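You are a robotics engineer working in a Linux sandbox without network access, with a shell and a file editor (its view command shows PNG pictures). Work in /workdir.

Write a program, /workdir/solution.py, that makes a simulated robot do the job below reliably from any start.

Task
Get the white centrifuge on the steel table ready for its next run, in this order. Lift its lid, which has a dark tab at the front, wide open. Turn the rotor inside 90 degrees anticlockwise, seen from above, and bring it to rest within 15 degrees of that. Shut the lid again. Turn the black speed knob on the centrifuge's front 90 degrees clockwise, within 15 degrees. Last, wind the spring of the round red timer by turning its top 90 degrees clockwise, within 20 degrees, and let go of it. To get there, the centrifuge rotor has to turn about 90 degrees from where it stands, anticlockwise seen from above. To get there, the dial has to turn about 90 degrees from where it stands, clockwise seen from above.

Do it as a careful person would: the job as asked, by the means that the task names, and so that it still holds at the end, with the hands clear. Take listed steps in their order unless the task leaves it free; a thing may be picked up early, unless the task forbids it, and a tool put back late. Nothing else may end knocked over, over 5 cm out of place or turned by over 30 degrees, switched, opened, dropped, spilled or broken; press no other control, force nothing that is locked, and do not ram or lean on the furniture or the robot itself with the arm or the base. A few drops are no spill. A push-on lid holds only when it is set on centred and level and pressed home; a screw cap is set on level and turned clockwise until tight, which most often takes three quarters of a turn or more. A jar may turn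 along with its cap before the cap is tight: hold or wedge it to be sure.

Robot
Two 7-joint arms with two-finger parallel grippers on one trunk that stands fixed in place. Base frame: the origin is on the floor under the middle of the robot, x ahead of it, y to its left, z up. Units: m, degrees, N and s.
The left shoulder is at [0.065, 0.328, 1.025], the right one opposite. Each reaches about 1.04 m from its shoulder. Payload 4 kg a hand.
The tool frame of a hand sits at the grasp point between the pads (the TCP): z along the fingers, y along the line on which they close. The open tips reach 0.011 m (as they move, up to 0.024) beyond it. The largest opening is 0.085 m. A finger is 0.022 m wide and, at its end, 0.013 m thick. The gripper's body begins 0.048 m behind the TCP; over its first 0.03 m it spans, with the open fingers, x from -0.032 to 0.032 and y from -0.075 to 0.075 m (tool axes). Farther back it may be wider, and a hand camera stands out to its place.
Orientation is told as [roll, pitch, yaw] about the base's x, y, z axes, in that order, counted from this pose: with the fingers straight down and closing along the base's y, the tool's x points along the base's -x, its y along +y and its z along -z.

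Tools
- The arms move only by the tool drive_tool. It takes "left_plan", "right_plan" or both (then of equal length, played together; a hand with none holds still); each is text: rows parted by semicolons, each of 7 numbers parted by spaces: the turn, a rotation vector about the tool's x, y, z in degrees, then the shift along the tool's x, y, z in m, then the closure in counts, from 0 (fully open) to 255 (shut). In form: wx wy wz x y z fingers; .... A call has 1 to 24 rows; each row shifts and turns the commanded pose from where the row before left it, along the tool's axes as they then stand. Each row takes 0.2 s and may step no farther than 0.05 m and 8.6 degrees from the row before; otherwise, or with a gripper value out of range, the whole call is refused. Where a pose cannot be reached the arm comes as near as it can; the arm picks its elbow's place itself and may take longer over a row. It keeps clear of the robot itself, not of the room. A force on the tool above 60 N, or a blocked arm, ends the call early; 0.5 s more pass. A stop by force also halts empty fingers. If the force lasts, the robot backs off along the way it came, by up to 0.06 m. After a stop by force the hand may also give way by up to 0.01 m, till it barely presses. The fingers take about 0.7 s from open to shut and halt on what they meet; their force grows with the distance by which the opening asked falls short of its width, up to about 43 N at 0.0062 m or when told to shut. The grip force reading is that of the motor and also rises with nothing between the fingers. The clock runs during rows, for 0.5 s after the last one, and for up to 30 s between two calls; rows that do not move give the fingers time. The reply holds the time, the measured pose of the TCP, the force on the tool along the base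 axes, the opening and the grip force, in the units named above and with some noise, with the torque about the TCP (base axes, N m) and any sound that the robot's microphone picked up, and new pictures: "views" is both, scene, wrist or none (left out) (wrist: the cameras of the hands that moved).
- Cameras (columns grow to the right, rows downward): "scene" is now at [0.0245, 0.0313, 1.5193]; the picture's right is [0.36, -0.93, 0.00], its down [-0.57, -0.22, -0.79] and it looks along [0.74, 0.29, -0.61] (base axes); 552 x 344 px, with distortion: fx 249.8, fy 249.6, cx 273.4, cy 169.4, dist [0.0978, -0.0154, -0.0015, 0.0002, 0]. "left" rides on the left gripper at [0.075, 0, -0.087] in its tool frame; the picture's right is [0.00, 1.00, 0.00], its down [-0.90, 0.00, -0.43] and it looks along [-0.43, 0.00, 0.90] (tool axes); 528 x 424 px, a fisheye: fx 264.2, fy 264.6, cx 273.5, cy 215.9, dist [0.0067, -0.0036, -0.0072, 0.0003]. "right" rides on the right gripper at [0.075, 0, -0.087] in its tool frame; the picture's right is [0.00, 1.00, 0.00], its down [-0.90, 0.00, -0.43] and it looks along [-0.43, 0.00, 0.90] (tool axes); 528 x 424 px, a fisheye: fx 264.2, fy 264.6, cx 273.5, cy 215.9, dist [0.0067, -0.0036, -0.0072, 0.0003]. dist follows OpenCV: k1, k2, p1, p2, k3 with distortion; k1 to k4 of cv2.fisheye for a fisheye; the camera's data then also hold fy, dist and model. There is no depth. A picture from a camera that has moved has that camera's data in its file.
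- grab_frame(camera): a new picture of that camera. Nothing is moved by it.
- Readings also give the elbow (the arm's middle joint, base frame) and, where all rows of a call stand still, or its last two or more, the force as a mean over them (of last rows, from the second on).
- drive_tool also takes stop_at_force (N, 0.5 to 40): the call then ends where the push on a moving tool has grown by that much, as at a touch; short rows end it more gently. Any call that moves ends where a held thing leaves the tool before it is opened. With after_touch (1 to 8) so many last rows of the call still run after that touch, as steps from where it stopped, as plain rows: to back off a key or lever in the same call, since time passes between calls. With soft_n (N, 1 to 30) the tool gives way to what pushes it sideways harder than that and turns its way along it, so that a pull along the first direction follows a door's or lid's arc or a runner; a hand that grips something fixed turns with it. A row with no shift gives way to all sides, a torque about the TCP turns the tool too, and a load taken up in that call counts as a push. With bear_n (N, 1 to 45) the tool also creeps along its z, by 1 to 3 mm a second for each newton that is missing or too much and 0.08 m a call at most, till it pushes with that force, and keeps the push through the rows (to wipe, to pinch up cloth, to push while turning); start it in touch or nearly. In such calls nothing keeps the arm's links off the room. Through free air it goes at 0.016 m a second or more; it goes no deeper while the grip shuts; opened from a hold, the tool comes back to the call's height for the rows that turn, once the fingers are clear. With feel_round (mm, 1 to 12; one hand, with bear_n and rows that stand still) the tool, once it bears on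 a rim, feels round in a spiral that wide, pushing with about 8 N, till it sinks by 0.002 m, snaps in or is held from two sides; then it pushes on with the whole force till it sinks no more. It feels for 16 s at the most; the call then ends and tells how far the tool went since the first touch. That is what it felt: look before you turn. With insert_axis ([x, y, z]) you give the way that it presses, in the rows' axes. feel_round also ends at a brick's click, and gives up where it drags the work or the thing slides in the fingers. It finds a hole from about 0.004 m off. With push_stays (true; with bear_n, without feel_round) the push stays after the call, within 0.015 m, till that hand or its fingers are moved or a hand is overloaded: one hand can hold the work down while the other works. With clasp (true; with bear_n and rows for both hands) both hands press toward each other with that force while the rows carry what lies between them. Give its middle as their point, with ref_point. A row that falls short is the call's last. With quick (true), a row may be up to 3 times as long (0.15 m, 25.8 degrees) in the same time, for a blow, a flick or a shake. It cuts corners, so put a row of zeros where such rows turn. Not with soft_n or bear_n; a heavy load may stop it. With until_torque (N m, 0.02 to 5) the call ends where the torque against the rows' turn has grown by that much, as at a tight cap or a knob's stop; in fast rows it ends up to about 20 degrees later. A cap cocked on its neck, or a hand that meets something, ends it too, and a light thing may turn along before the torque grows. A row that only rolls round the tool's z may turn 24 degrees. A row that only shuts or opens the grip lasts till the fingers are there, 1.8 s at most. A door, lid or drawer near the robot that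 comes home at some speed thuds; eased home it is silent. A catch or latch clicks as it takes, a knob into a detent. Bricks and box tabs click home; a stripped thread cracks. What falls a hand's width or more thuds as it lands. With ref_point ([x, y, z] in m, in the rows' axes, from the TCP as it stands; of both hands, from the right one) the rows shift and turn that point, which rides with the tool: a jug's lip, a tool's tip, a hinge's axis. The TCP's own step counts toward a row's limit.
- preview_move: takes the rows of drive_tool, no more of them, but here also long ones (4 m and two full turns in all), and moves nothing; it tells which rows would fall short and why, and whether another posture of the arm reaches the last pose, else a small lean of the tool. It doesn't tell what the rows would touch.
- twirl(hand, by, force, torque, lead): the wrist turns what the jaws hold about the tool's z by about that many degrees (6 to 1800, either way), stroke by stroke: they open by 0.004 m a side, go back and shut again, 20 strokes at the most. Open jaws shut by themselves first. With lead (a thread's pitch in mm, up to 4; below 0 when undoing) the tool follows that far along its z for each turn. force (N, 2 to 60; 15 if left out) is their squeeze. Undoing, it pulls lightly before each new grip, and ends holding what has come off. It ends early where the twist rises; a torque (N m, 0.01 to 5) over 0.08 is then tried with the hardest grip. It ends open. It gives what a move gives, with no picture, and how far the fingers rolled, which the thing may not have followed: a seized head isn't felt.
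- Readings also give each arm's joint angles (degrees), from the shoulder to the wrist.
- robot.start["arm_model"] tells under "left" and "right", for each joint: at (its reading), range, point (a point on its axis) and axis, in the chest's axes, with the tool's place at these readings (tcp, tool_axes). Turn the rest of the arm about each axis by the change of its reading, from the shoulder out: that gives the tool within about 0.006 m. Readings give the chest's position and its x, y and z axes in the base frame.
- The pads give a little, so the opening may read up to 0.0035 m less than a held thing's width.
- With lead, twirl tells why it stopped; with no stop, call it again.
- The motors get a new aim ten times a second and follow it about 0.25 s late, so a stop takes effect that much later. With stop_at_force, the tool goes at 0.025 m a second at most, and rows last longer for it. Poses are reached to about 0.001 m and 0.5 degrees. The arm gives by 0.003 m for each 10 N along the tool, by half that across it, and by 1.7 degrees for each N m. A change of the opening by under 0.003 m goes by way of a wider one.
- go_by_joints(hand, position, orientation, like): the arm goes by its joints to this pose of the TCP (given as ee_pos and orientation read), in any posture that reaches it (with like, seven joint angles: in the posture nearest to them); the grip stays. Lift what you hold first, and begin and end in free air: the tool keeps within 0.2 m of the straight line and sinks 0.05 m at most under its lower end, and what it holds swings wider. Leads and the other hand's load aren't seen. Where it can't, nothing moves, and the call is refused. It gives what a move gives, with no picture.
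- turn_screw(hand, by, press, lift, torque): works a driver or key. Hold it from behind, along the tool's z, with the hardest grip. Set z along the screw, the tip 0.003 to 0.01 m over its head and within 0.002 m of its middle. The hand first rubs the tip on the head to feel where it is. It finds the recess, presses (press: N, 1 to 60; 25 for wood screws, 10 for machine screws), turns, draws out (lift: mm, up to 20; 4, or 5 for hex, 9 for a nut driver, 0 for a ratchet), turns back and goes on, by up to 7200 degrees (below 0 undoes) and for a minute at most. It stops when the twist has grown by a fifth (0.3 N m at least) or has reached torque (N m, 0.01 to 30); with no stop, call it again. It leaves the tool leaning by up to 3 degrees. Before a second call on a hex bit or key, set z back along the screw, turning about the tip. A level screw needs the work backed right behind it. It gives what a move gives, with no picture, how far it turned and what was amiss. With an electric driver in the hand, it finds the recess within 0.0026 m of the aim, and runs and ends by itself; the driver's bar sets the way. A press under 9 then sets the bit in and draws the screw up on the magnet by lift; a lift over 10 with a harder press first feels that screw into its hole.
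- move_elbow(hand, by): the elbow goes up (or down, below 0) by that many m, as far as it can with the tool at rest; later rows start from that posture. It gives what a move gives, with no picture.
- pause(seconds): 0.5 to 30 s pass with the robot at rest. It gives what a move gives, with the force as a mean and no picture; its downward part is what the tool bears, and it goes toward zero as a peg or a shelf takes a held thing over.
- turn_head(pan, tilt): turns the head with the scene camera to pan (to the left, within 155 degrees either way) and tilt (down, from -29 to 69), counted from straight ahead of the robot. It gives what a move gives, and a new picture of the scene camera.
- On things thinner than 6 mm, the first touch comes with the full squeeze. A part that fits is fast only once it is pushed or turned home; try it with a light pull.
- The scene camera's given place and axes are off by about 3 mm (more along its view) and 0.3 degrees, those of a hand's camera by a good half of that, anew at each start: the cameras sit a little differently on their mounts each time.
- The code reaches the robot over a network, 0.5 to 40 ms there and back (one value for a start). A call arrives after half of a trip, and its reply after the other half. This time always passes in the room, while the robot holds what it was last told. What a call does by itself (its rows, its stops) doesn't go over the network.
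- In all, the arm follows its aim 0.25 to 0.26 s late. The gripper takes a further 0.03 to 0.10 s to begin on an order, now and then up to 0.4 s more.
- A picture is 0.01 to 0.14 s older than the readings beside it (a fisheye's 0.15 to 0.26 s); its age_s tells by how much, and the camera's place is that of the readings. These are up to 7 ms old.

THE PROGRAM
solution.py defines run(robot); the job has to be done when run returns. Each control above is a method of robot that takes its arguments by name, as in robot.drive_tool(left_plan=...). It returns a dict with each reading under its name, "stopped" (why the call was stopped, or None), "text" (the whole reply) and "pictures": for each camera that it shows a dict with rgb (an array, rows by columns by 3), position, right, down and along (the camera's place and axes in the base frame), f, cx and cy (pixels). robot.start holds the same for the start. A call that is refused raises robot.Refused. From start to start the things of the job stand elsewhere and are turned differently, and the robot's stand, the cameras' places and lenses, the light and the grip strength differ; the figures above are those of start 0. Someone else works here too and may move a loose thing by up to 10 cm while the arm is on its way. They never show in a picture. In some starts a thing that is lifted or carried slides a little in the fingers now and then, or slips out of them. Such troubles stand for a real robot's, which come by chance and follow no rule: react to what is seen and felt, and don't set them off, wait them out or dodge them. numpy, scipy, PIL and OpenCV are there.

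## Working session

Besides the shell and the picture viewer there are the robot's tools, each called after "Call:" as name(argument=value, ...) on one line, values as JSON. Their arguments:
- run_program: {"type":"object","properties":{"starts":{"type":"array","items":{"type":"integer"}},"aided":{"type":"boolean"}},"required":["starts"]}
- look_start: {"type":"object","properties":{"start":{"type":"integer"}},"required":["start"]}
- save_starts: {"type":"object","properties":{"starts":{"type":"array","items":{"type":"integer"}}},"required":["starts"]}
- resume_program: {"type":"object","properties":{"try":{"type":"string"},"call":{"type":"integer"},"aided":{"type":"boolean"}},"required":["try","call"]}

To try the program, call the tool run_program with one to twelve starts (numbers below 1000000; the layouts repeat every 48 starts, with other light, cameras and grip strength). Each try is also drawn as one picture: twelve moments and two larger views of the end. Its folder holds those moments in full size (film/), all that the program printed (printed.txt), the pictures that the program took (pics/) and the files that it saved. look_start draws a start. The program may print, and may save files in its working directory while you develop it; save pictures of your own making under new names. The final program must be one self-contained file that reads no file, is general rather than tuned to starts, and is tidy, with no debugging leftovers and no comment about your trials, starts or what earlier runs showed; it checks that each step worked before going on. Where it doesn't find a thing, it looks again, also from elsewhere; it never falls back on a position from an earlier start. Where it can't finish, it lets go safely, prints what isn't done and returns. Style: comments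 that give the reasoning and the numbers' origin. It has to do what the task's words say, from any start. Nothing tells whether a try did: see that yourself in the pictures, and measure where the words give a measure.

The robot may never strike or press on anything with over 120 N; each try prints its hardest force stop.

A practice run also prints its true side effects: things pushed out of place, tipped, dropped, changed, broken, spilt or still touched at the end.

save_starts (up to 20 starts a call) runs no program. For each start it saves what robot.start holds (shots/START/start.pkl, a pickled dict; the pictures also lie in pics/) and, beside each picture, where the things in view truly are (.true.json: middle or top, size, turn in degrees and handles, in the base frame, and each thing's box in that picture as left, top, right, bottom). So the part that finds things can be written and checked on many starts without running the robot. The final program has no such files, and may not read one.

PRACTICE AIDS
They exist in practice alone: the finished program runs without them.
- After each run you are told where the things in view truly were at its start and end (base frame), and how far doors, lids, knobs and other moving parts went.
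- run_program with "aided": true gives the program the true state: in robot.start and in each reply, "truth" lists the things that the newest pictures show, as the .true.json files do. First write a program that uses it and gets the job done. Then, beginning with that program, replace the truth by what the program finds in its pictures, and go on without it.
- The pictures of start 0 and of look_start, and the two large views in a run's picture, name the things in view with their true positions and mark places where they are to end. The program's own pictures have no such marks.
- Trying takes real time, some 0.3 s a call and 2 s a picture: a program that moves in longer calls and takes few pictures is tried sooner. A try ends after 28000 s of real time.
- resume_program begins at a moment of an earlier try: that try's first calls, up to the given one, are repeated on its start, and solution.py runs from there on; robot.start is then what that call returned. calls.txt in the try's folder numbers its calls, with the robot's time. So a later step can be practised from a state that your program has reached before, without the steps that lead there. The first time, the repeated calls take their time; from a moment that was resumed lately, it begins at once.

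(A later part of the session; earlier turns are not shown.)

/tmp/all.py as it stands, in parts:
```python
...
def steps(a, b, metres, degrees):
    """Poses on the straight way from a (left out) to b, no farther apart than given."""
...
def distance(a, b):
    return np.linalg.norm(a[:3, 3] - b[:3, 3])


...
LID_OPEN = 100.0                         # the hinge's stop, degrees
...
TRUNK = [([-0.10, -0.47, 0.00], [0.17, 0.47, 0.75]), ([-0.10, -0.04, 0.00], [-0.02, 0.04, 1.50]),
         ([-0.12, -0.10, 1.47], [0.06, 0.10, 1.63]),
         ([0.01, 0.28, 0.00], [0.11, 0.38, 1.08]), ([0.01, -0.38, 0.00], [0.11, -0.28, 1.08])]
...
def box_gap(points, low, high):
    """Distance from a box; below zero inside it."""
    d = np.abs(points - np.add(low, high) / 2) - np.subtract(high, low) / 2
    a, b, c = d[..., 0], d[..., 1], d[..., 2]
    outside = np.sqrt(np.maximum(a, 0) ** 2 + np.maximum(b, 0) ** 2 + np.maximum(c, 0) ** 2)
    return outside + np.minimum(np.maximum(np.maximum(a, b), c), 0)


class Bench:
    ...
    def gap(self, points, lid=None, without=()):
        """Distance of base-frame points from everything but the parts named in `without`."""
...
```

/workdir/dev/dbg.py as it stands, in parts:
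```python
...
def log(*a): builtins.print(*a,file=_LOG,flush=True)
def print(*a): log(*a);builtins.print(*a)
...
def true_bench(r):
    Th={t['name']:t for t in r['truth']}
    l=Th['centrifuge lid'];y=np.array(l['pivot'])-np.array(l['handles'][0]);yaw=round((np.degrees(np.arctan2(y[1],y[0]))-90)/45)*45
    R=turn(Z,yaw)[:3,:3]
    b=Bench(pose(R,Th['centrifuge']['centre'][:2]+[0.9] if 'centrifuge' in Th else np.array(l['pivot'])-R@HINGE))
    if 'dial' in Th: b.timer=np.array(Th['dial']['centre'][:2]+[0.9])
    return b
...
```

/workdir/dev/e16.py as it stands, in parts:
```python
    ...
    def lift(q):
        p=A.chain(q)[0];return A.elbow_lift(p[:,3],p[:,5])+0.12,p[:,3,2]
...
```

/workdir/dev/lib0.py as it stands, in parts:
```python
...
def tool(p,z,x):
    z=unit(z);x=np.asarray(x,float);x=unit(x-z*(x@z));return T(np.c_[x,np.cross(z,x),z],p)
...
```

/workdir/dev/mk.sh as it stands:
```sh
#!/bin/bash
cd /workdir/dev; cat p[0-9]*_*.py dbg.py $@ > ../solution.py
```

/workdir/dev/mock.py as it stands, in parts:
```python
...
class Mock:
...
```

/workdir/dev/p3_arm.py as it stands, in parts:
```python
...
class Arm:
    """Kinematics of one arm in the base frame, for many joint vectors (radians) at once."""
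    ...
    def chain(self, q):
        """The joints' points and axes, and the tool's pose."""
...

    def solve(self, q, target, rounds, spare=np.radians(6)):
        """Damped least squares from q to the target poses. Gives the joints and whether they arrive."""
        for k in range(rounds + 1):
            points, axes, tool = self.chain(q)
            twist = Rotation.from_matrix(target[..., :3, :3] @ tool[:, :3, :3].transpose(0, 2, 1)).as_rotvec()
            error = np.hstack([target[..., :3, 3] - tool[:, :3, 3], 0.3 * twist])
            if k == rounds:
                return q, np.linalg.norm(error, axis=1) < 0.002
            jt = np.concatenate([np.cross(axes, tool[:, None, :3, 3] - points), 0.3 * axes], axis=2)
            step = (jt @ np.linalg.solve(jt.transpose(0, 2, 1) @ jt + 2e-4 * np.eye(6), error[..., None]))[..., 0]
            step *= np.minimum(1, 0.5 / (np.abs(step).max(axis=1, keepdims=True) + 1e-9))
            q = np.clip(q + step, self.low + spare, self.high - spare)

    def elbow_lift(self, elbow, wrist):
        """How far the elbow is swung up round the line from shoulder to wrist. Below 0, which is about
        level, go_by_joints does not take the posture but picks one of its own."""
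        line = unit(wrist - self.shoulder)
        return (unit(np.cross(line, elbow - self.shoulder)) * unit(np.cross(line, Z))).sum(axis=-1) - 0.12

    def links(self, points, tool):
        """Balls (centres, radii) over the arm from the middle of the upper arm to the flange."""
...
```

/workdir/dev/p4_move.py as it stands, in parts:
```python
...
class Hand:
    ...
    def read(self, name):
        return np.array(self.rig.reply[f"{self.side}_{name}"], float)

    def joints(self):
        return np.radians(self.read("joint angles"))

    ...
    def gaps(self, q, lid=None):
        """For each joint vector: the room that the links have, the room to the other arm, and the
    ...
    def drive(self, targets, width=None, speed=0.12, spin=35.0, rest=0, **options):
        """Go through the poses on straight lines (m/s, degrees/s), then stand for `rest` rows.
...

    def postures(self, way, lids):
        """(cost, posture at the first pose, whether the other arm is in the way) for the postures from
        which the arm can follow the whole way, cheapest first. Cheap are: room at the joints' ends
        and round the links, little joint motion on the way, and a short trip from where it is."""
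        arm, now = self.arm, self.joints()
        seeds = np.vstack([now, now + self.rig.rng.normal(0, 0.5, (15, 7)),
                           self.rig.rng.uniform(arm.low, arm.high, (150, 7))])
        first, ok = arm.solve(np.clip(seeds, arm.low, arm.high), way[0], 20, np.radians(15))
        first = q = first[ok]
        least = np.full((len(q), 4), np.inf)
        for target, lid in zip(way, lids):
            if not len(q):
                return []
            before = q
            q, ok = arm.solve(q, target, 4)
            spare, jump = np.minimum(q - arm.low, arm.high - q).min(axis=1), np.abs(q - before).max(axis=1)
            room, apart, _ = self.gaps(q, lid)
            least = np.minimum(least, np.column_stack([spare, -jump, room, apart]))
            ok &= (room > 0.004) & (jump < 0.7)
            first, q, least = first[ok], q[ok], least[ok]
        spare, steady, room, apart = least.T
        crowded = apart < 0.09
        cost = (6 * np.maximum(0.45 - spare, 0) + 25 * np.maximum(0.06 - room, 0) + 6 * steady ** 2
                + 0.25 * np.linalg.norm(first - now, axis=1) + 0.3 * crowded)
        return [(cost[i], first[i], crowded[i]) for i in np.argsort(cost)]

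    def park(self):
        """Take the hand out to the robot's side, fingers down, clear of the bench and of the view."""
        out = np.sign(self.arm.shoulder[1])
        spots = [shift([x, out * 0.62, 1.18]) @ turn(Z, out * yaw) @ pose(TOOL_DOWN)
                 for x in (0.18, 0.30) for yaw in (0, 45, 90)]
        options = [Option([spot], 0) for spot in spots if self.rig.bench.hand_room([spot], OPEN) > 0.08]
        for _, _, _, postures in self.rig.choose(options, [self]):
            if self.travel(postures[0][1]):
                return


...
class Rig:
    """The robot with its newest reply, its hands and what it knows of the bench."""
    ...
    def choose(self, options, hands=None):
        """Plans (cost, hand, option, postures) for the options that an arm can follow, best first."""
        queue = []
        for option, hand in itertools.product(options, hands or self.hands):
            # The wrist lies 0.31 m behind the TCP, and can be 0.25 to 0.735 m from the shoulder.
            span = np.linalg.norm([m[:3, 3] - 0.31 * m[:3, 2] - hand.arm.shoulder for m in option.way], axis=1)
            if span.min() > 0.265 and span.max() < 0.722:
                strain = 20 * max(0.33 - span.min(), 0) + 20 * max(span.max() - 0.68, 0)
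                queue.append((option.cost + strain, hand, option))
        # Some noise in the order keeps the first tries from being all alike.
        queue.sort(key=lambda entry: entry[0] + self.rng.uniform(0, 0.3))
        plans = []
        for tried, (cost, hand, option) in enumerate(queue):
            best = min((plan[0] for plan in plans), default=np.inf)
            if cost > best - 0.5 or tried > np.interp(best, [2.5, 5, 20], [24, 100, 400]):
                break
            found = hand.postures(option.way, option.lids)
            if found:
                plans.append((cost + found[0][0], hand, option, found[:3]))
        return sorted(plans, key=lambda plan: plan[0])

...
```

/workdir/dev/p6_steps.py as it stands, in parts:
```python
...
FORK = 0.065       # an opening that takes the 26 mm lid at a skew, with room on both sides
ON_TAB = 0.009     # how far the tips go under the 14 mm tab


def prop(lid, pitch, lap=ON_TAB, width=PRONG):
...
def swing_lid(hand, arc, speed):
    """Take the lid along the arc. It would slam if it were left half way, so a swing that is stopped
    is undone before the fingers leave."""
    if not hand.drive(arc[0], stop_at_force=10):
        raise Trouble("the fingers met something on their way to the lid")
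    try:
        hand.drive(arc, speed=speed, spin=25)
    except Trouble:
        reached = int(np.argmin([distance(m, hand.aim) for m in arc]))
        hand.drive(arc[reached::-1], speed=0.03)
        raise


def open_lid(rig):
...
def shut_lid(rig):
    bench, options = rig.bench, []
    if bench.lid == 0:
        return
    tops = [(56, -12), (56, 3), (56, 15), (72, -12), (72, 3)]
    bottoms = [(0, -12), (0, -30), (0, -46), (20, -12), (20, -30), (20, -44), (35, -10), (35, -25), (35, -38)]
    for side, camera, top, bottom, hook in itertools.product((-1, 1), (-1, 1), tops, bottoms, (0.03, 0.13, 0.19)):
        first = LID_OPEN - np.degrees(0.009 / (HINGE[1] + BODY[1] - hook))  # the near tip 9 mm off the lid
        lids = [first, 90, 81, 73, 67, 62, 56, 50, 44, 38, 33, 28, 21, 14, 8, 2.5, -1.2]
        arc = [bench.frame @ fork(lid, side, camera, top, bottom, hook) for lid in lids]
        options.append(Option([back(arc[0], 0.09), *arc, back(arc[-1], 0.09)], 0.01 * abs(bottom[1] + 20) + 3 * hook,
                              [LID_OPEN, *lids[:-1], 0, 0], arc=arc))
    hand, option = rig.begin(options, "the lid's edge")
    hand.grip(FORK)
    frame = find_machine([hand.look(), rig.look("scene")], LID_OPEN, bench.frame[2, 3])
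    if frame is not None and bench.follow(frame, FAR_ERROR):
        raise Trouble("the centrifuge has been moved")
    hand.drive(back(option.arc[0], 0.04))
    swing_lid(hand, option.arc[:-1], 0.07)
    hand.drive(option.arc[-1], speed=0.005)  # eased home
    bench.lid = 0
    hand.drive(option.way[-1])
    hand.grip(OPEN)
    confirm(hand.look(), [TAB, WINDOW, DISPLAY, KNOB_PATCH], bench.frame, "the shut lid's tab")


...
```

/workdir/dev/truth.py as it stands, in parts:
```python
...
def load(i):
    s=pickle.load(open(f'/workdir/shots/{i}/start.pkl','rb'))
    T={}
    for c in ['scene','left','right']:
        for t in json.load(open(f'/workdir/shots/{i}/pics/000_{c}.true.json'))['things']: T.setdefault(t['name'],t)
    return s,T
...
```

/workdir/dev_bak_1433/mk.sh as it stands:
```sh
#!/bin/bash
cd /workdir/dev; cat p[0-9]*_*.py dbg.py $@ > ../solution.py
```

View /workdir/runs/040_start192/film.png

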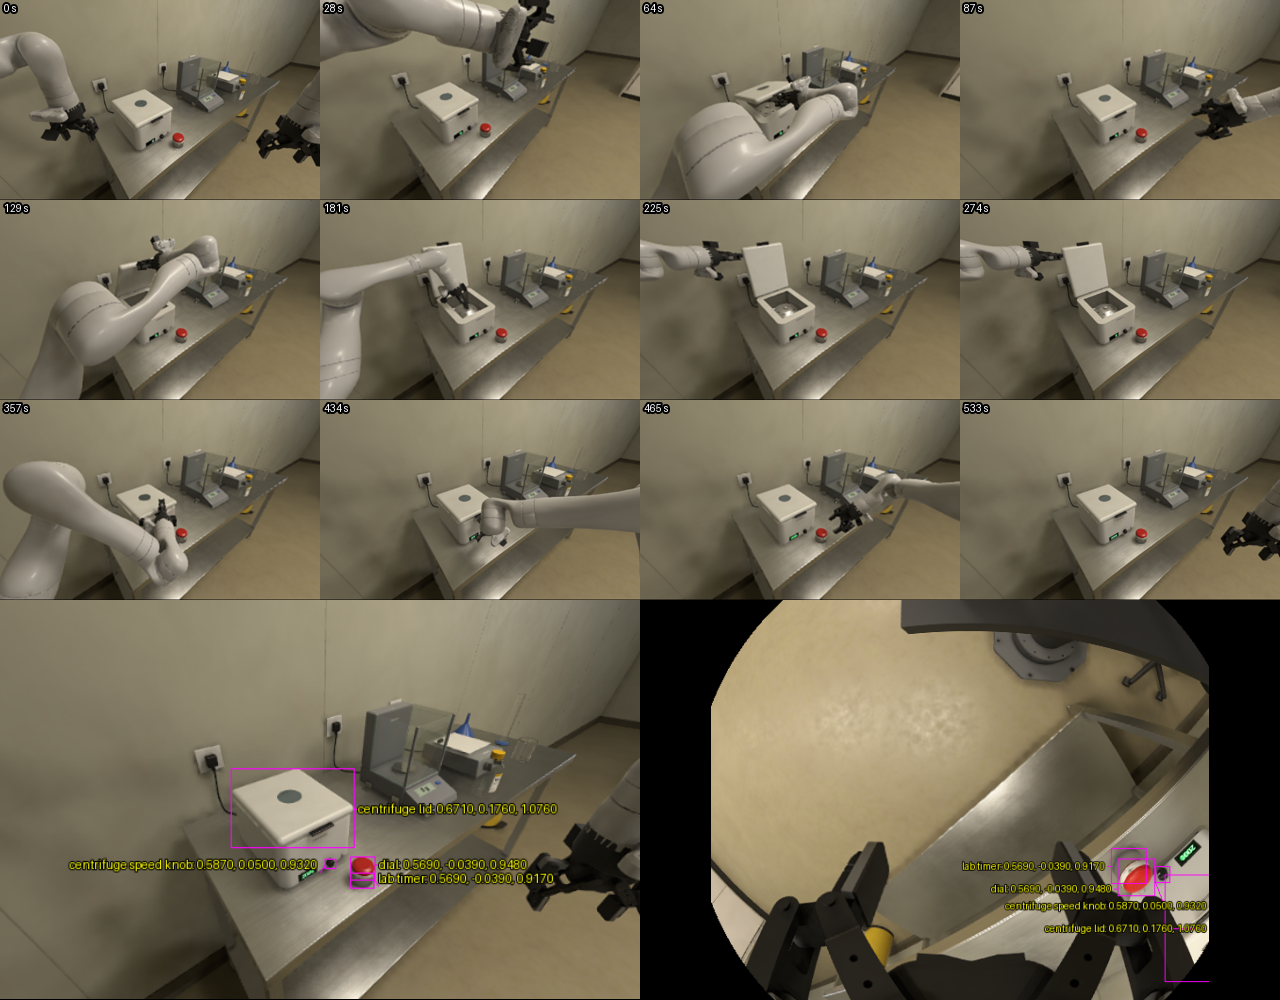

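```bash
cd /workdir/dev && cat > /tmp/arc.py <<'E'
import pickle,glob,re,sys
exec(''.join(open(f).read() for f in sorted(glob.glob('/workdir/dev/p[0-9]_*.py'))))
st=pickle.load(open(sorted(glob.glob('/workdir/shots/*/start.pkl'))[0],'rb'))
np.set_printoptions(suppress=True,precision=2,linewidth=200)
AR={s[0]:Arm(st,s) for s in('left','right')}
for f in sorted(glob.glob('/workdir/runs/0[234]*_*/log.txt'),key=lambda f:(int(f.split('start')[-1].split('/')[0])%48,f)):
    if int(f.split('/')[3][:3])<28: continue
    L=open(f).read().split('\n')
    for i,l in enumerate(L):
        if l.startswith("PLAN the lid's edge"):
            Q=[]
            for k in L[i+1:i+16]:
                m=re.match(r'#\d+ dr (\w).*?w(\S+) g\d+ (\[.*?\])',k)
                if k.startswith(('PLAN','While')): break
                if m and float(m.group(2))<80: Q.append(eval(m.group(3)));h=m.group(1)
            if len(Q)<5: continue
            A=AR[h];p,_,t=A.chain(np.radians(Q));c,r=A.links(p,t)
            g=np.min([(box_gap(c[:,2:],*b)-r[2:]).min(1) for b in TRUNK[1:3]],axis=0)
            lf=A.elbow_lift(p[:,3],p[:,5])+.12
            if g.min()<0.17 or lf.min()<0.3: print(f.split('/')[3][-12:],int(f.split('start')[-1].split('/')[0])%48,h,'gap %.2f lift %.2f'%(g.min(),lf.min()),Q[0],Q[4],'elbow',p[int(g.argmin()),3],'wrist',p[int(g.argmin()),5])
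E
python3 /tmp/arc.py; grep -h "#186 " ../runs/040_start192/log.txt | cut -c100-
```

```text
028_start48 0 l gap 0.01 lift 0.43 [-84, 41, -110, 97, -104, -25, -39] [-92, -24, -129, 108, -111, -33, -21] elbow [0.05 0.13 1.4 ] wrist [0.29 0.02 1.22]
033_start96 0 l gap 0.09 lift 0.99 [10, 0, 35, 100, -83, 35, -92] [40, 18, -18, 108, -94, -61, -30] elbow [0.13 0.26 1.43] wrist [0.2  0.01 1.26]
035_start144 0 l gap 0.12 lift 0.96 [11, 0, 36, 100, -83, 35, -91] [24, 22, -39, 108, -90, -69, -30] elbow [0.16 0.27 1.43] wrist [0.21 0.01 1.26]
040_start192 0 l gap 0.07 lift 0.91 [-7, 0, 18, 100, -84, 35, -91] [9, -1, 16, 104, -91, 18, -58] elbow [-0.02  0.23  1.43] wrist [0.28 0.23 1.36]
040_start192 0 l gap -0.02 lift 0.73 [-1, 0, 23, 100, -84, 34, -91] [-74, -36, -101, 110, -102, -24, -42] elbow [-0.02  0.09  1.36] wrist [0.26 0.02 1.24]
040_start192 0 l gap 0.03 lift 0.80 [23, -1, 47, 100, -83, 34, -91] [28, 30, -42, 116, -74, -88, -48] elbow [-0.02  0.17  1.41] wrist [0.28 0.18 1.34]
028_start50 2 l gap 0.07 lift 0.96 [-3, 16, 36, 84, -89, 66, -92] [55, 23, 4, 99, -101, -53, -24] elbow [0.12 0.22 1.42] wrist [ 0.24 -0.03  1.26]
035_start146 2 l gap -0.08 lift -0.24 [-21, 14, 13, 83, 96, -60, -93] [-84, -62, -79, 98, 126, -31, -99] elbow [-0.05 -0.06  1.13] wrist [ 0.24 -0.03  1.26]
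037_start146 2 l gap -0.08 lift -0.24 [-20, 14, 13, 83, 96, -60, -93] [-84, -63, -78, 98, 124, -32, -98] elbow [-0.05 -0.06  1.13] wrist [ 0.24 -0.03  1.26]
029_start51 3 l gap -0.08 lift -0.21 [0, 16, 40, 84, -90, 67, -92] [-84, -61, -80, 97, -51, 30, -102] elbow [-0.05 -0.06  1.14] wrist [ 0.24 -0.03  1.26]
029_start52 4 l gap 0.06 lift 0.43 [-5, 55, -82, 75, -32, -12, -104] [60, 43, -36, 89, -59, -68, -33] elbow [0.18 0.1  1.36] wrist [ 0.07 -0.12  1.17]
035_start148 4 l gap 0.06 lift 0.41 [-6, 56, -83, 75, -35, -12, -101] [58, 44, -38, 89, -58, -69, -32] elbow [0.18 0.1  1.35] wrist [ 0.06 -0.12  1.16]
032_start53 5 l gap 0.06 lift 0.98 [5, 11, 32, 89, -86, 54, -93] [55, 29, 4, 78, -127, -57, 2] elbow [0.15 0.18 1.41] wrist [ 0.29 -0.09  1.34]
040_start197 5 l gap 0.15 lift 0.82 [1, 10, 27, 89, -86, 53, -93] [112, -24, 94, 96, -29, 7, -106] elbow [0.07 0.33 1.45] wrist [0.33 0.17 1.37]
040_start197 5 l gap 0.13 lift 0.93 [0, 11, 27, 89, -86, 53, -93] [37, 35, -35, 86, -90, -76, -23] elbow [0.22 0.19 1.39] wrist [ 0.24 -0.1   1.26]
029_start54 6 l gap 0.09 lift 0.97 [-5, -6, 13, 105, -81, 28, -93] [37, 22, -32, 105, -95, -72, -31] elbow [0.16 0.24 1.42] wrist [ 0.17 -0.03  1.26]
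040_start199 7 r gap 0.12 lift 0.98 [41, 51, 16, 55, 93, 88, 93] [42, 35, 16, 82, 98, 87, 49] elbow [ 0.12 -0.27  1.44] wrist [ 0.32 -0.1   1.27]
040_start199 7 r gap 0.12 lift 0.88 [43, 51, 20, 55, 90, 86, 93] [55, -21, 37, 126, 58, 46, 22] elbow [ 0.1  -0.29  1.44] wrist [ 0.31 -0.12  1.28]
032_start56 8 l gap 0.09 lift 0.98 [1, 10, 25, 90, -86, 35, -94] [46, 23, 0, 100, -96, -49, -24] elbow [0.14 0.24 1.43] wrist [0.28 0.01 1.26]
028_start57 9 r gap 0.08 lift 0.53 [45, 53, 32, 48, 54, 76, 84] [77, -31, 60, 117, 54, 42, 51] elbow [ 0.11 -0.24  1.43] wrist [ 0.39 -0.12  1.39]
035_start153 9 r gap 0.10 lift 0.46 [45, 57, 31, 50, 70, 78, 88] [81, -34, 61, 119, 59, 44, 46] elbow [ 0.1  -0.27  1.44] wrist [ 0.36 -0.13  1.33]
028_start58 10 l gap 0.14 lift 0.96 [-22, 34, -2, 53, -76, 78, 83] [-7, -10, -26, 125, -54, 20, 148] elbow [-0.11  0.31  1.41] wrist [0.19 0.28 1.34]
029_start59 11 r gap 0.14 lift 0.44 [42, 45, 16, 51, 67, 85, 86] [63, -32, 49, 124, 49, 41, 53] elbow [ 0.07 -0.33  1.45] wrist [ 0.33 -0.15  1.4 ]
029_start60 12 l gap -0.08 lift -0.21 [-2, 16, 38, 84, -90, 66, -92] [-84, -60, -81, 98, -49, 29, -103] elbow [-0.05 -0.06  1.14] wrist [ 0.24 -0.03  1.26]
032_start61 13 l gap 0.09 lift 0.98 [3, 10, 28, 89, -86, 36, -93] [46, 22, 0, 101, -95, -49, -25] elbow [0.14 0.24 1.43] wrist [0.27 0.01 1.26]
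035_start157 13 l gap 0.08 lift 0.96 [12, 11, 40, 90, 92, -38, -93] [53, 22, 9, 100, 82, 46, -24] elbow [0.12 0.23 1.43] wrist [0.27 0.01 1.27]
040_start205 13 l gap 0.14 lift 0.96 [-21, 10, -1, 88, 100, -30, -96] [22, 26, -29, 88, 69, 57, -2] elbow [0.18 0.28 1.42] wrist [0.33 0.01 1.33]
029_start62 14 r gap 0.15 lift 0.99 [32, 61, -2, 52, 106, 96, 85] [9, -4, -6, 121, 62, 42, 2] elbow [ 0.19 -0.28  1.42] wrist [ 0.4  -0.09  1.27]
032_start63 15 l gap -0.02 lift 0.69 [0, 16, 42, 84, 90, -69, -92] [-89, -49, -118, 91, 50, 43, -20] elbow [0.03 0.05 1.34] wrist [ 0.23 -0.13  1.18]
029_start64 16 r gap 0.14 lift 0.44 [42, 44, 16, 52, 67, 84, 86] [63, -32, 49, 124, 49, 40, 54] elbow [ 0.07 -0.33  1.45] wrist [ 0.33 -0.15  1.4 ]
032_start65 17 l gap 0.06 lift 0.87 [-37, 53, -32, 58, -86, 71, -87] [-46, -5, -51, 120, -64, 29, -15] elbow [-0.04  0.22  1.42] wrist [0.24 0.32 1.34]
035_start161 17 l gap 0.10 lift 0.96 [-31, 51, -17, 58, 84, -78, -88] [-26, 6, -67, 109, 50, 43, 21] elbow [-0.03  0.3   1.44] wrist [0.24 0.15 1.37]
037_start161 17 l gap 0.10 lift 0.95 [-31, 51, -17, 57, 84, -78, -88] [-26, 6, -67, 109, 50, 42, 21] elbow [-0.04  0.3   1.43] wrist [0.24 0.15 1.37]
032_start66 18 l gap 0.06 lift 0.98 [3, 8, 37, 92, -86, 60, -91] [54, 25, -8, 97, -101, -64, -26] elbow [0.13 0.2  1.42] wrist [ 0.2  -0.07  1.26]
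028_start67 19 l gap 0.07 lift 0.32 [9, -43, 51, 109, 20, 22, 12] [-43, -2, -57, 119, 60, 57, -14] elbow [-0.1   0.22  1.4 ] wrist [0.19 0.34 1.39]
032_start68 20 l gap 0.04 lift 0.30 [83, -45, 60, 102, -114, -26, -29] [71, 18, 20, 102, -118, -62, -21] elbow [0.09 0.22 1.43] wrist [ 0.22 -0.04  1.29]
032_start69 21 l gap -0.07 lift -0.25 [-1, 16, 39, 84, -90, 67, -92] [-84, -61, -81, 98, -49, 30, -103] elbow [-0.04 -0.07  1.13] wrist [ 0.24 -0.03  1.27]
028_start70 22 r gap 0.14 lift 0.42 [135, -49, 94, 63, -2, 43, -129] [70, -1, 25, 119, 39, 14, -135] elbow [ 0.07 -0.33  1.45] wrist [ 0.25 -0.14  1.28]
032_start71 23 l gap 0.06 lift 0.99 [18, -7, 33, 106, -77, 25, 85] [54, 26, -16, 114, -83, -80, 130] elbow [0.15 0.17 1.4 ] wrist [ 0.13 -0.04  1.16]
029_start72 24 l gap 0.09 lift 0.97 [-6, -6, 13, 105, -81, 29, -94] [37, 22, -31, 106, -95, -72, -31] elbow [0.16 0.24 1.42] wrist [ 0.17 -0.03  1.26]
029_start73 25 l gap 0.11 lift 0.49 [7, 46, -59, 70, 78, 8, -40] [60, 48, -43, 65, 99, 62, -3] elbow [0.19 0.1  1.35] wrist [ 0.1  -0.19  1.26]
032_start73 25 l gap 0.10 lift 0.50 [7, 46, -59, 70, 75, 8, -38] [60, 47, -41, 66, 98, 60, -3] elbow [0.19 0.09 1.35] wrist [ 0.1  -0.19  1.26]
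033_start121 25 l gap 0.08 lift 0.49 [8, 45, -57, 70, -103, -7, -40] [64, 48, -34, 79, -60, -65, -28] elbow [0.17 0.07 1.34] wrist [ 0.07 -0.16  1.16]
034_start121 25 l gap 0.10 lift 0.44 [2, 56, -79, 69, -36, -13, -100] [61, 47, -40, 66, -82, -60, -4] elbow [0.18 0.1  1.35] wrist [ 0.09 -0.19  1.26]
035_start169 25 l gap 0.05 lift 0.53 [3, 53, -73, 68, -23, -10, -118] [70, 43, -20, 67, -94, -50, -4] elbow [0.13 0.1  1.37] wrist [ 0.09 -0.19  1.26]
032_start74 26 l gap 0.09 lift 0.97 [0, 11, 26, 89, -86, 53, -93] [45, 32, -21, 87, -96, -69, -22] elbow [0.18 0.18 1.4 ] wrist [ 0.24 -0.1   1.26]
029_start75 27 l gap 0.09 lift 0.93 [-33, 51, -23, 58, -92, 74, -87] [-32, -4, -38, 121, -62, 28, -16] elbow [-0.05  0.25  1.42] wrist [0.24 0.33 1.33]
032_start76 28 l gap 0.01 lift 0.61 [13, 11, 41, 90, -89, 39, -93] [80, 59, 64, 70, -150, -65, -6] elbow [0.06 0.13 1.4 ] wrist [0.37 0.1  1.36]
028_start77 29 l gap 0.07 lift 0.61 [-38, 68, -56, 59, -68, 55, -76] [-33, 9, -56, 112, -22, 13, -57] elbow [-0.    0.24  1.43] wrist [0.3  0.28 1.34]
028_start78 30 r gap 0.08 lift 0.45 [-10, 56, -78, 68, -48, 0, -90] [46, 43, -46, 97, -51, -68, -34] elbow [ 0.23 -0.15  1.36] wrist [0.11 0.07 1.16]
033_start79 31 l gap 0.06 lift 0.98 [12, -6, 29, 105, -79, 28, -94] [52, 26, -18, 115, -82, -80, -50] elbow [0.15 0.17 1.4 ] wrist [ 0.13 -0.03  1.16]
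034_start79 31 l gap 0.08 lift 0.98 [3, -6, 21, 105, -81, 28, -93] [43, 20, -23, 106, -96, -68, -31] elbow [0.14 0.24 1.43] wrist [ 0.17 -0.03  1.26]
029_start80 32 l gap 0.04 lift 0.57 [55, -35, 65, 103, -20, 24, -129] [-48, -25, -70, 120, 16, 27, -143] elbow [-0.06  0.19  1.4 ] wrist [0.22 0.13 1.28]
029_start81 33 r gap 0.10 lift 0.49 [45, 57, 30, 49, 70, 79, 88] [80, -32, 62, 119, 57, 43, 47] elbow [ 0.1  -0.27  1.44] wrist [ 0.36 -0.14  1.33]
034_start82 34 l gap 0.03 lift 0.78 [19, 13, 48, 89, 90, -40, -94] [68, 49, 49, 59, 25, 73, 4] elbow [0.09 0.18 1.42] wrist [0.39 0.1  1.38]
033_start83 35 l gap -0.05 lift 0.03 [28, 4, 48, 97, -86, 31, -92] [92, 59, 104, 90, -53, 50, -98] elbow [-0.   -0.03  1.23] wrist [ 0.29 -0.02  1.33]
-101, 110, -102, -24, -42]  left hand out of reach, approached as far as the arm can: row 14 (row 14: the arm would meet the robot's body; short by 0.012 m and 1.0 degrees) 
```

```bash
cd /workdir/dev && cat > /tmp/pred.py <<'E'
import pickle,glob,re,sys
exec(''.join(open(f).read() for f in sorted(glob.glob('/workdir/dev/p[0-9]_*.py'))))
st=pickle.load(open(sorted(glob.glob('/workdir/shots/*/start.pkl'))[0],'rb'))
np.set_printoptions(suppress=True,precision=2,linewidth=200)
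AR={s[0]:Arm(st,s) for s in('left','right')}
print(np.degrees(AR['l'].high),np.degrees(AR['l'].at))
rows=[]
for f in sorted(glob.glob('/workdir/runs/03[245]_*/log.txt')):
    last={}
    for l in open(f):
        m=re.match(r'#\d+ (dr|go) (\w).*?w(\S+) g\d+ (\[.*?\])',l)
        if not m: continue
        h=m.group(2);q=np.radians(eval(m.group(4)));A=AR[h]
        if m.group(1)=='dr' and h in last:
            a,b=A.chain(np.array([last[h],q]))[2];d=distance(a,b);ang=np.degrees(Rotation.from_matrix(a[:3,:3].T@b[:3,:3]).magnitude())
            if 0.03<d<0.11 and ang<4:
                p=last[h][None]
                for T in steps(a,b,0.01,3): p,_=A.solve(p,T,3,0)
                P,ax,tl=A.chain(p);J=np.concatenate([np.cross(ax,tl[:,None,:3,3]-P),ax],axis=2)[0].T
                n=np.linalg.svd(J)[2][-1]
                rows.append([n@(q-p[0]),np.linalg.norm(q-last[h]),d,*n,*p[0],h=='l'])
        last[h]=q
R=np.array(rows);print(len(R),'null error deg: pct',np.percentile(np.abs(np.degrees(R[:,0])),[50,90,99]),'move',np.degrees(np.median(R[:,1])))
for side in (1,0):
    r=R[R[:,-1]==side];n,q=r[:,3:10],r[:,10:17]
    F=np.hstack([n*q,n]);c=np.linalg.lstsq(F,r[:,0],rcond=None)[0];print(side,c*10,'resid',np.degrees(np.std(r[:,0]-F@c)),np.degrees(np.std(r[:,0])))
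E
python3 /tmp/pred.py
```

```text
[175. 126. 175. 145. 175. 117. 175.] [109.06 -33.25  66.55  92.81  30.76 100.15 139.49]
644 null error deg: pct [0.54 1.36 3.26] move 7.937253933193773
1 [ -1.13   3.7   -0.33  89.93  -0.06   0.17  -0.12  -4.    -1.76   0.22 -22.09  -0.18   0.31  -0.37] resid 2.299869647923348 2.835641029662122
0 [-0.16 -0.1   0.04 -2.73 -0.05 -0.14 -0.12  0.19  0.1  -0.04  1.09  0.1  -0.08  0.18] resid 0.811486536896826 0.9178761358282663
```

```bash
cd /workdir/dev && nproc && cat > robust.py <<'E'
import sys,pickle,glob,os
os.environ['OMP_NUM_THREADS']='1';os.environ['OPENBLAS_NUM_THREADS']='1'
os.chdir('/tmp');sys.path.insert(0,'/workdir/dev')
src=''.join(open(f).read() for f in sorted(glob.glob('/workdir/dev/p[0-9]_*.py')))
exec(src+open('/workdir/dev/dbg.py').read())
from mock import Mock
class Stop(Exception): pass
def one(a):
    i,step=a
    rb=Mock(i,globals());rig=Rig(rb);b=rig.bench=true_bench(rb.start);got={}
    def begin(o,what,hands=None): got['p']=rig.choose(o,hands);raise Stop
    rig.begin=begin
    try:
        if step=='shut': b.lid=LID_OPEN;shut_lid(rig)
        else: open_lid(rig)
    except Stop: pass
    if not got['p']: return '%d none'%i,1
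    c,H,o,P=got['p'][0];A=H.arm;q0=P[0][1]
    p,ax,tl=A.chain(q0[None]);n=np.linalg.svd(np.concatenate([np.cross(ax,tl[:,None,:3,3]-p),ax],axis=2)[0].T)[2][-1]
    q,ok=A.solve(q0+np.radians([[-14],[-7],[0],[7],[14]])*n,o.way[0],8,0);worst=np.full(5,9.);lift=np.full(5,9.);j2=9;good=np.ones(5,bool)
    for a,t,lid in zip(o.way,o.way[1:],o.lids[1:]):
        for T in steps(a,t,0.014,5):
            q,ok=A.solve(q,T,4,0.02);good&=ok
        p,_,tl=A.chain(q);cc,r=A.links(p,tl)
        g=np.minimum(np.min([(box_gap(cc[:,2:],*x)-r[2:]).min(1) for x in TRUNK],axis=0),(b.gap(cc,lid)-r).min(1))
        worst=np.minimum(worst,g);lift=np.minimum(lift,A.elbow_lift(p[:,3],p[:,5])+.12);j2=min(j2,abs(q[2,1]))
    bad=worst.min()<0.01 or not good.all() or lift.min()<0.1
    return '%d %s cost %.1f gap %s lift %.2f j2 %d spread %d %s'%(i,H.side[0],c,(worst*100).round().astype(int),lift.min(),np.degrees(j2),np.degrees(np.ptp(q,axis=0).max()),'' if good.all() else 'SHORT'),bad
if __name__=='__main__':
    import multiprocessing as mp,builtins
    for step in sys.argv[1:]:
        R=mp.Pool().map(one,[(i,step) for i in range(36)])
        builtins.print(step,'bad',sum(b for _,b in R),'mean cost %.2f'%np.mean([float(s.split()[3]) for s,_ in R if 'none' not in s]),*[s for s,b in R if b],sep='\n  ')
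E
time python3 robust.py shut open
```

```text
2
shut
  bad
  10
  mean cost 2.14
  0 l cost 1.5 gap [  8   8   8   8 -10] lift 0.35 j2 0 spread 110 SHORT
  3 l cost 2.7 gap [1 2 2 1 1] lift 0.55 j2 3 spread 6 SHORT
  5 l cost 1.8 gap [9 9 9 9 9] lift 0.93 j2 0 spread 14 SHORT
  15 l cost 2.7 gap [1 2 2 3 1] lift 0.55 j2 3 spread 97 SHORT
  17 l cost 2.6 gap [ 8  8  8  8 -2] lift 0.04 j2 11 spread 116 
  18 l cost 2.0 gap [8 8 7 7 6] lift 0.97 j2 1 spread 18 SHORT
  21 l cost 2.7 gap [1 2 2 3 1] lift 0.55 j2 3 spread 97 SHORT
  26 l cost 1.2 gap [8 7 6 5 4] lift 0.98 j2 0 spread 26 SHORT
  27 l cost 2.6 gap [ 8  8  8  8 -2] lift 0.04 j2 11 spread 116 
  35 l cost 2.7 gap [2 2 2 1 1] lift 0.55 j2 3 spread 6 SHORT
open
  bad
  0
  mean cost 1.62
real	2m16.646s
user	4m18.757s
sys	0m0.677s
```

```bash
cd /workdir/dev && cp p4_move.py /tmp/p4_before.py && python3 - <<'E'
def sub(f,a,b):
    s=open(f).read();assert s.count(a)==1,(f,a,s.count(a));open(f,'w').write(s.replace(a,b))
sub('p4_move.py','''        which the arm can follow the whole way, cheapest first. Cheap are: room at the joints' ends
        and round the links, little joint motion on the way, and a short trip from where it is."""''','''        which the arm can follow the whole way, cheapest first. Cheap are: room at the joints' ends
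        and round the links, little joint motion on the way, a short trip from where it is, and an
        upper arm that keeps 20 degrees off the upright, where the elbow could fall to either side."""''')
sub('p4_move.py','np.full((len(q), 4), np.inf)','np.full((len(q), 5), np.inf)')
sub('p4_move.py','np.column_stack([spare, -jump, room, apart]))','np.column_stack([spare, -jump, room, apart, np.abs(q[:, 1])]))')
sub('p4_move.py','spare, steady, room, apart = least.T','spare, steady, room, apart, slant = least.T')
sub('p4_move.py','''                + 0.25 * np.linalg.norm(first - now, axis=1) + 0.3 * crowded)''','''                + 5 * np.maximum(0.35 - slant, 0) + 0.25 * np.linalg.norm(first - now, axis=1) + 0.3 * crowded)''')
E
time python3 robust.py shut
```

```text
shut
  bad
  11
  mean cost 3.01
  1 l cost 3.6 gap [8 8 8 8 7] lift 0.96 j2 0 spread 22 SHORT
  2 l cost 3.6 gap [8 8 8 8 7] lift 0.96 j2 0 spread 22 SHORT
  3 l cost 3.6 gap [8 8 8 8 7] lift 0.96 j2 0 spread 22 SHORT
  10 l cost 2.7 gap [-5  8  8  8  8] lift -0.18 j2 18 spread 138 
  12 l cost 3.6 gap [8 8 8 8 7] lift 0.96 j2 0 spread 22 SHORT
  15 l cost 3.6 gap [8 8 8 8 7] lift 0.96 j2 0 spread 22 SHORT
  18 l cost 3.6 gap [8 8 7 7 6] lift 0.98 j2 1 spread 18 SHORT
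  19 l cost 3.0 gap [5 3 2 1 1] lift 0.52 j2 18 spread 24 SHORT
  21 l cost 3.6 gap [8 8 8 8 7] lift 0.96 j2 0 spread 22 SHORT
  26 l cost 3.0 gap [8 7 6 5 4] lift 0.98 j2 0 spread 26 SHORT
  35 l cost 3.6 gap [8 8 8 8 7] lift 0.96 j2 0 spread 22 SHORT
real	1m46.313s
user	3m20.648s
sys	0m0.675s
```

```bash
cd /workdir/dev && cp /tmp/p4_before.py p4_move.py && python3 - <<'E'
def sub(f,a,b):
    s=open(f).read();assert s.count(a)==1,(f,a,s.count(a));open(f,'w').write(s.replace(a,b))
sub('p3_arm.py','''    def solve(self, q, target''','''    @staticmethod
    def motions(points, axes, tool):
        """How each joint shifts and turns the tool; a radian of its turn counts as 0.3 m."""
        return np.concatenate([np.cross(axes, tool[:, None, :3, 3] - points), 0.3 * axes], axis=2)

    def elbow_swing(self, q):
        """The joint motion that leaves the tool at rest."""
        return np.linalg.svd(self.motions(*self.chain(q)))[0][..., -1]

    def solve(self, q, target''')
sub('p3_arm.py','jt = np.concatenate([np.cross(axes, tool[:, None, :3, 3] - points), 0.3 * axes], axis=2)','jt = self.motions(points, axes, tool)')
s=open('p4_move.py').read()
a=s.index('    def postures(');b=s.index('    def park(')
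s=s[:a]+'''    def strain(self, q, way, lids):
        """From each posture: what it costs to follow the way (inf where the arm cannot), and whether the
        other arm is in the way. Cheap are room at the joints' ends and round the links, and little motion."""
        arm, alive, least = self.arm, np.arange(len(q)), np.full((len(q), 4), np.inf)
        cost = np.full(len(q), np.inf)
        for target, lid in zip(way, lids):
            if not len(q):
                break
            before = q
            q, ok = arm.solve(q, target, 4)
            spare, jump = np.minimum(q - arm.low, arm.high - q).min(axis=1), np.abs(q - before).max(axis=1)
            room, apart, _ = self.gaps(q, lid)
            least[alive] = np.minimum(least[alive], np.column_stack([spare, -jump, room, apart]))
            ok &= (room > 0.004) & (jump < 0.7)
            q, alive = q[ok], alive[ok]
        spare, steady, room, _ = least[alive].T
        cost[alive] = 6 * np.maximum(0.45 - spare, 0) + 25 * np.maximum(0.06 - room, 0) + 6 * steady ** 2
        return cost, least[:, 3] < 0.09

    def postures(self, way, lids):
        """(cost, posture at the first pose, whether the other arm is in the way) for the best postures
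        from which the arm can follow the whole way, cheapest first."""
        arm, now = self.arm, self.joints()
        seeds = np.vstack([now, now + self.rig.rng.normal(0, 0.5, (15, 7)),
                           self.rig.rng.uniform(arm.low, arm.high, (150, 7))])
        q, ok = arm.solve(np.clip(seeds, arm.low, arm.high), way[0], 20, np.radians(15))
        q = q[ok]
        cost, crowded = self.strain(q, way, lids)
        trip = 0.25 * np.linalg.norm(q - now, axis=1) + 0.3 * crowded
        best = [i for i in np.argsort(cost + trip)[:12] if np.isfinite(cost[i])]
        if not best:
            return []
        # The arm arrives up to a quarter radian off the posture asked for. With the upper arm near the
        # upright, that decides to which side the elbow falls, so the neighbours count too.
        swing = 0.25 * arm.elbow_swing(q[best])
        beside = self.strain(np.vstack([q[best] + swing, q[best] - swing]), way, lids)[0].reshape(2, -1)
        cost = (cost[best] + np.minimum(beside.max(axis=0), cost[best] + 4)) / 2 + trip[best]
        return sorted(zip(cost, q[best], crowded[best]), key=lambda entry: entry[0])

'''+s[b:]
open('p4_move.py','w').write(s)
sub('robust.py',"q,ok=A.solve(q,T,4,0.02);good&=ok","q,ok=A.solve(q,T,10,0.02);good&=ok")
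E
time python3 robust.py shut
```

```text
shut
  bad
  8
  mean cost 2.13
  1 l cost 2.1 gap [8 8 8 8 8] lift 0.93 j2 0 spread 20 SHORT
  2 l cost 2.1 gap [8 8 8 8 8] lift 0.93 j2 0 spread 20 SHORT
  3 l cost 2.1 gap [8 8 8 8 8] lift 0.93 j2 0 spread 20 SHORT
  12 l cost 2.1 gap [8 8 8 8 8] lift 0.93 j2 0 spread 20 SHORT
  15 l cost 2.1 gap [8 8 8 8 8] lift 0.93 j2 0 spread 20 SHORT
  18 l cost 2.2 gap [9 9 9 9 9] lift 0.96 j2 1 spread 14 SHORT
  21 l cost 2.1 gap [8 8 8 8 8] lift 0.93 j2 0 spread 20 SHORT
  35 l cost 2.1 gap [8 8 8 8 8] lift 0.93 j2 0 spread 20 SHORT
real	1m55.166s
user	3m32.661s
sys	0m0.663s
```

```bash
cd /workdir/dev && sed -e "s/q,ok=A.solve(q,T,10,0.02);good&=ok/q,ok=A.solve(q,T,10,0.02);good\&=ok\n            if not ok.all(): builtins.print(lid,ok,np.degrees(q[np.argmin(ok)]).round(),np.linalg.norm(A.chain(q)[2][:,:3,3]-T[:3,3],axis=1).round(4))/" -e "s/^if __name__=='__main__':/builtins.print(one((2,'shut')))\nif 0:/" robust.py > /tmp/r2.py && python3 /tmp/r2.py | cut -c1-160 | head -20
```

```text
50 [ True False False False False] [  5.  -3.  -8. 107.  86.   2. -40.] [0.0008 0.0009 0.001  0.0011 0.0011]
('2 l cost 2.1 gap [8 8 8 8 8] lift 0.93 j2 0 spread 20 SHORT', True)
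```

```bash
cd /workdir/dev && python3 - <<'E'
def sub(f,a,b):
    s=open(f).read();assert s.count(a)==1,(f,a,s.count(a));open(f,'w').write(s.replace(a,b))
sub('p6_steps.py','''        hand.drive(arc[reached::-1], speed=0.03)
''','''        hand.drive(arc[reached:0:-1], speed=0.03)
        hand.drive(arc[0], speed=EASED)
''')
sub('p6_steps.py','speed=0.005)  # eased home','speed=EASED)')
sub('p6_steps.py','''ON_TAB = 0.009     # how far the tips go under the 14 mm tab
''','''ON_TAB = 0.009     # how far the tips go under the 14 mm tab
EASED = 0.005      # m/s at which the lid comes home: a degree a second
''')
sub('p4_move.py','''                strain = 20 * max(0.33 - span.min(), 0) + 20 * max(span.max() - 0.68, 0)
                queue.append((option.cost + strain, hand, option))''','''                stretch = 20 * max(0.33 - span.min(), 0) + 20 * max(span.max() - 0.68, 0)
                queue.append((option.cost + stretch, hand, option))''')
E
./mk.sh
```

```text
(no output)
```

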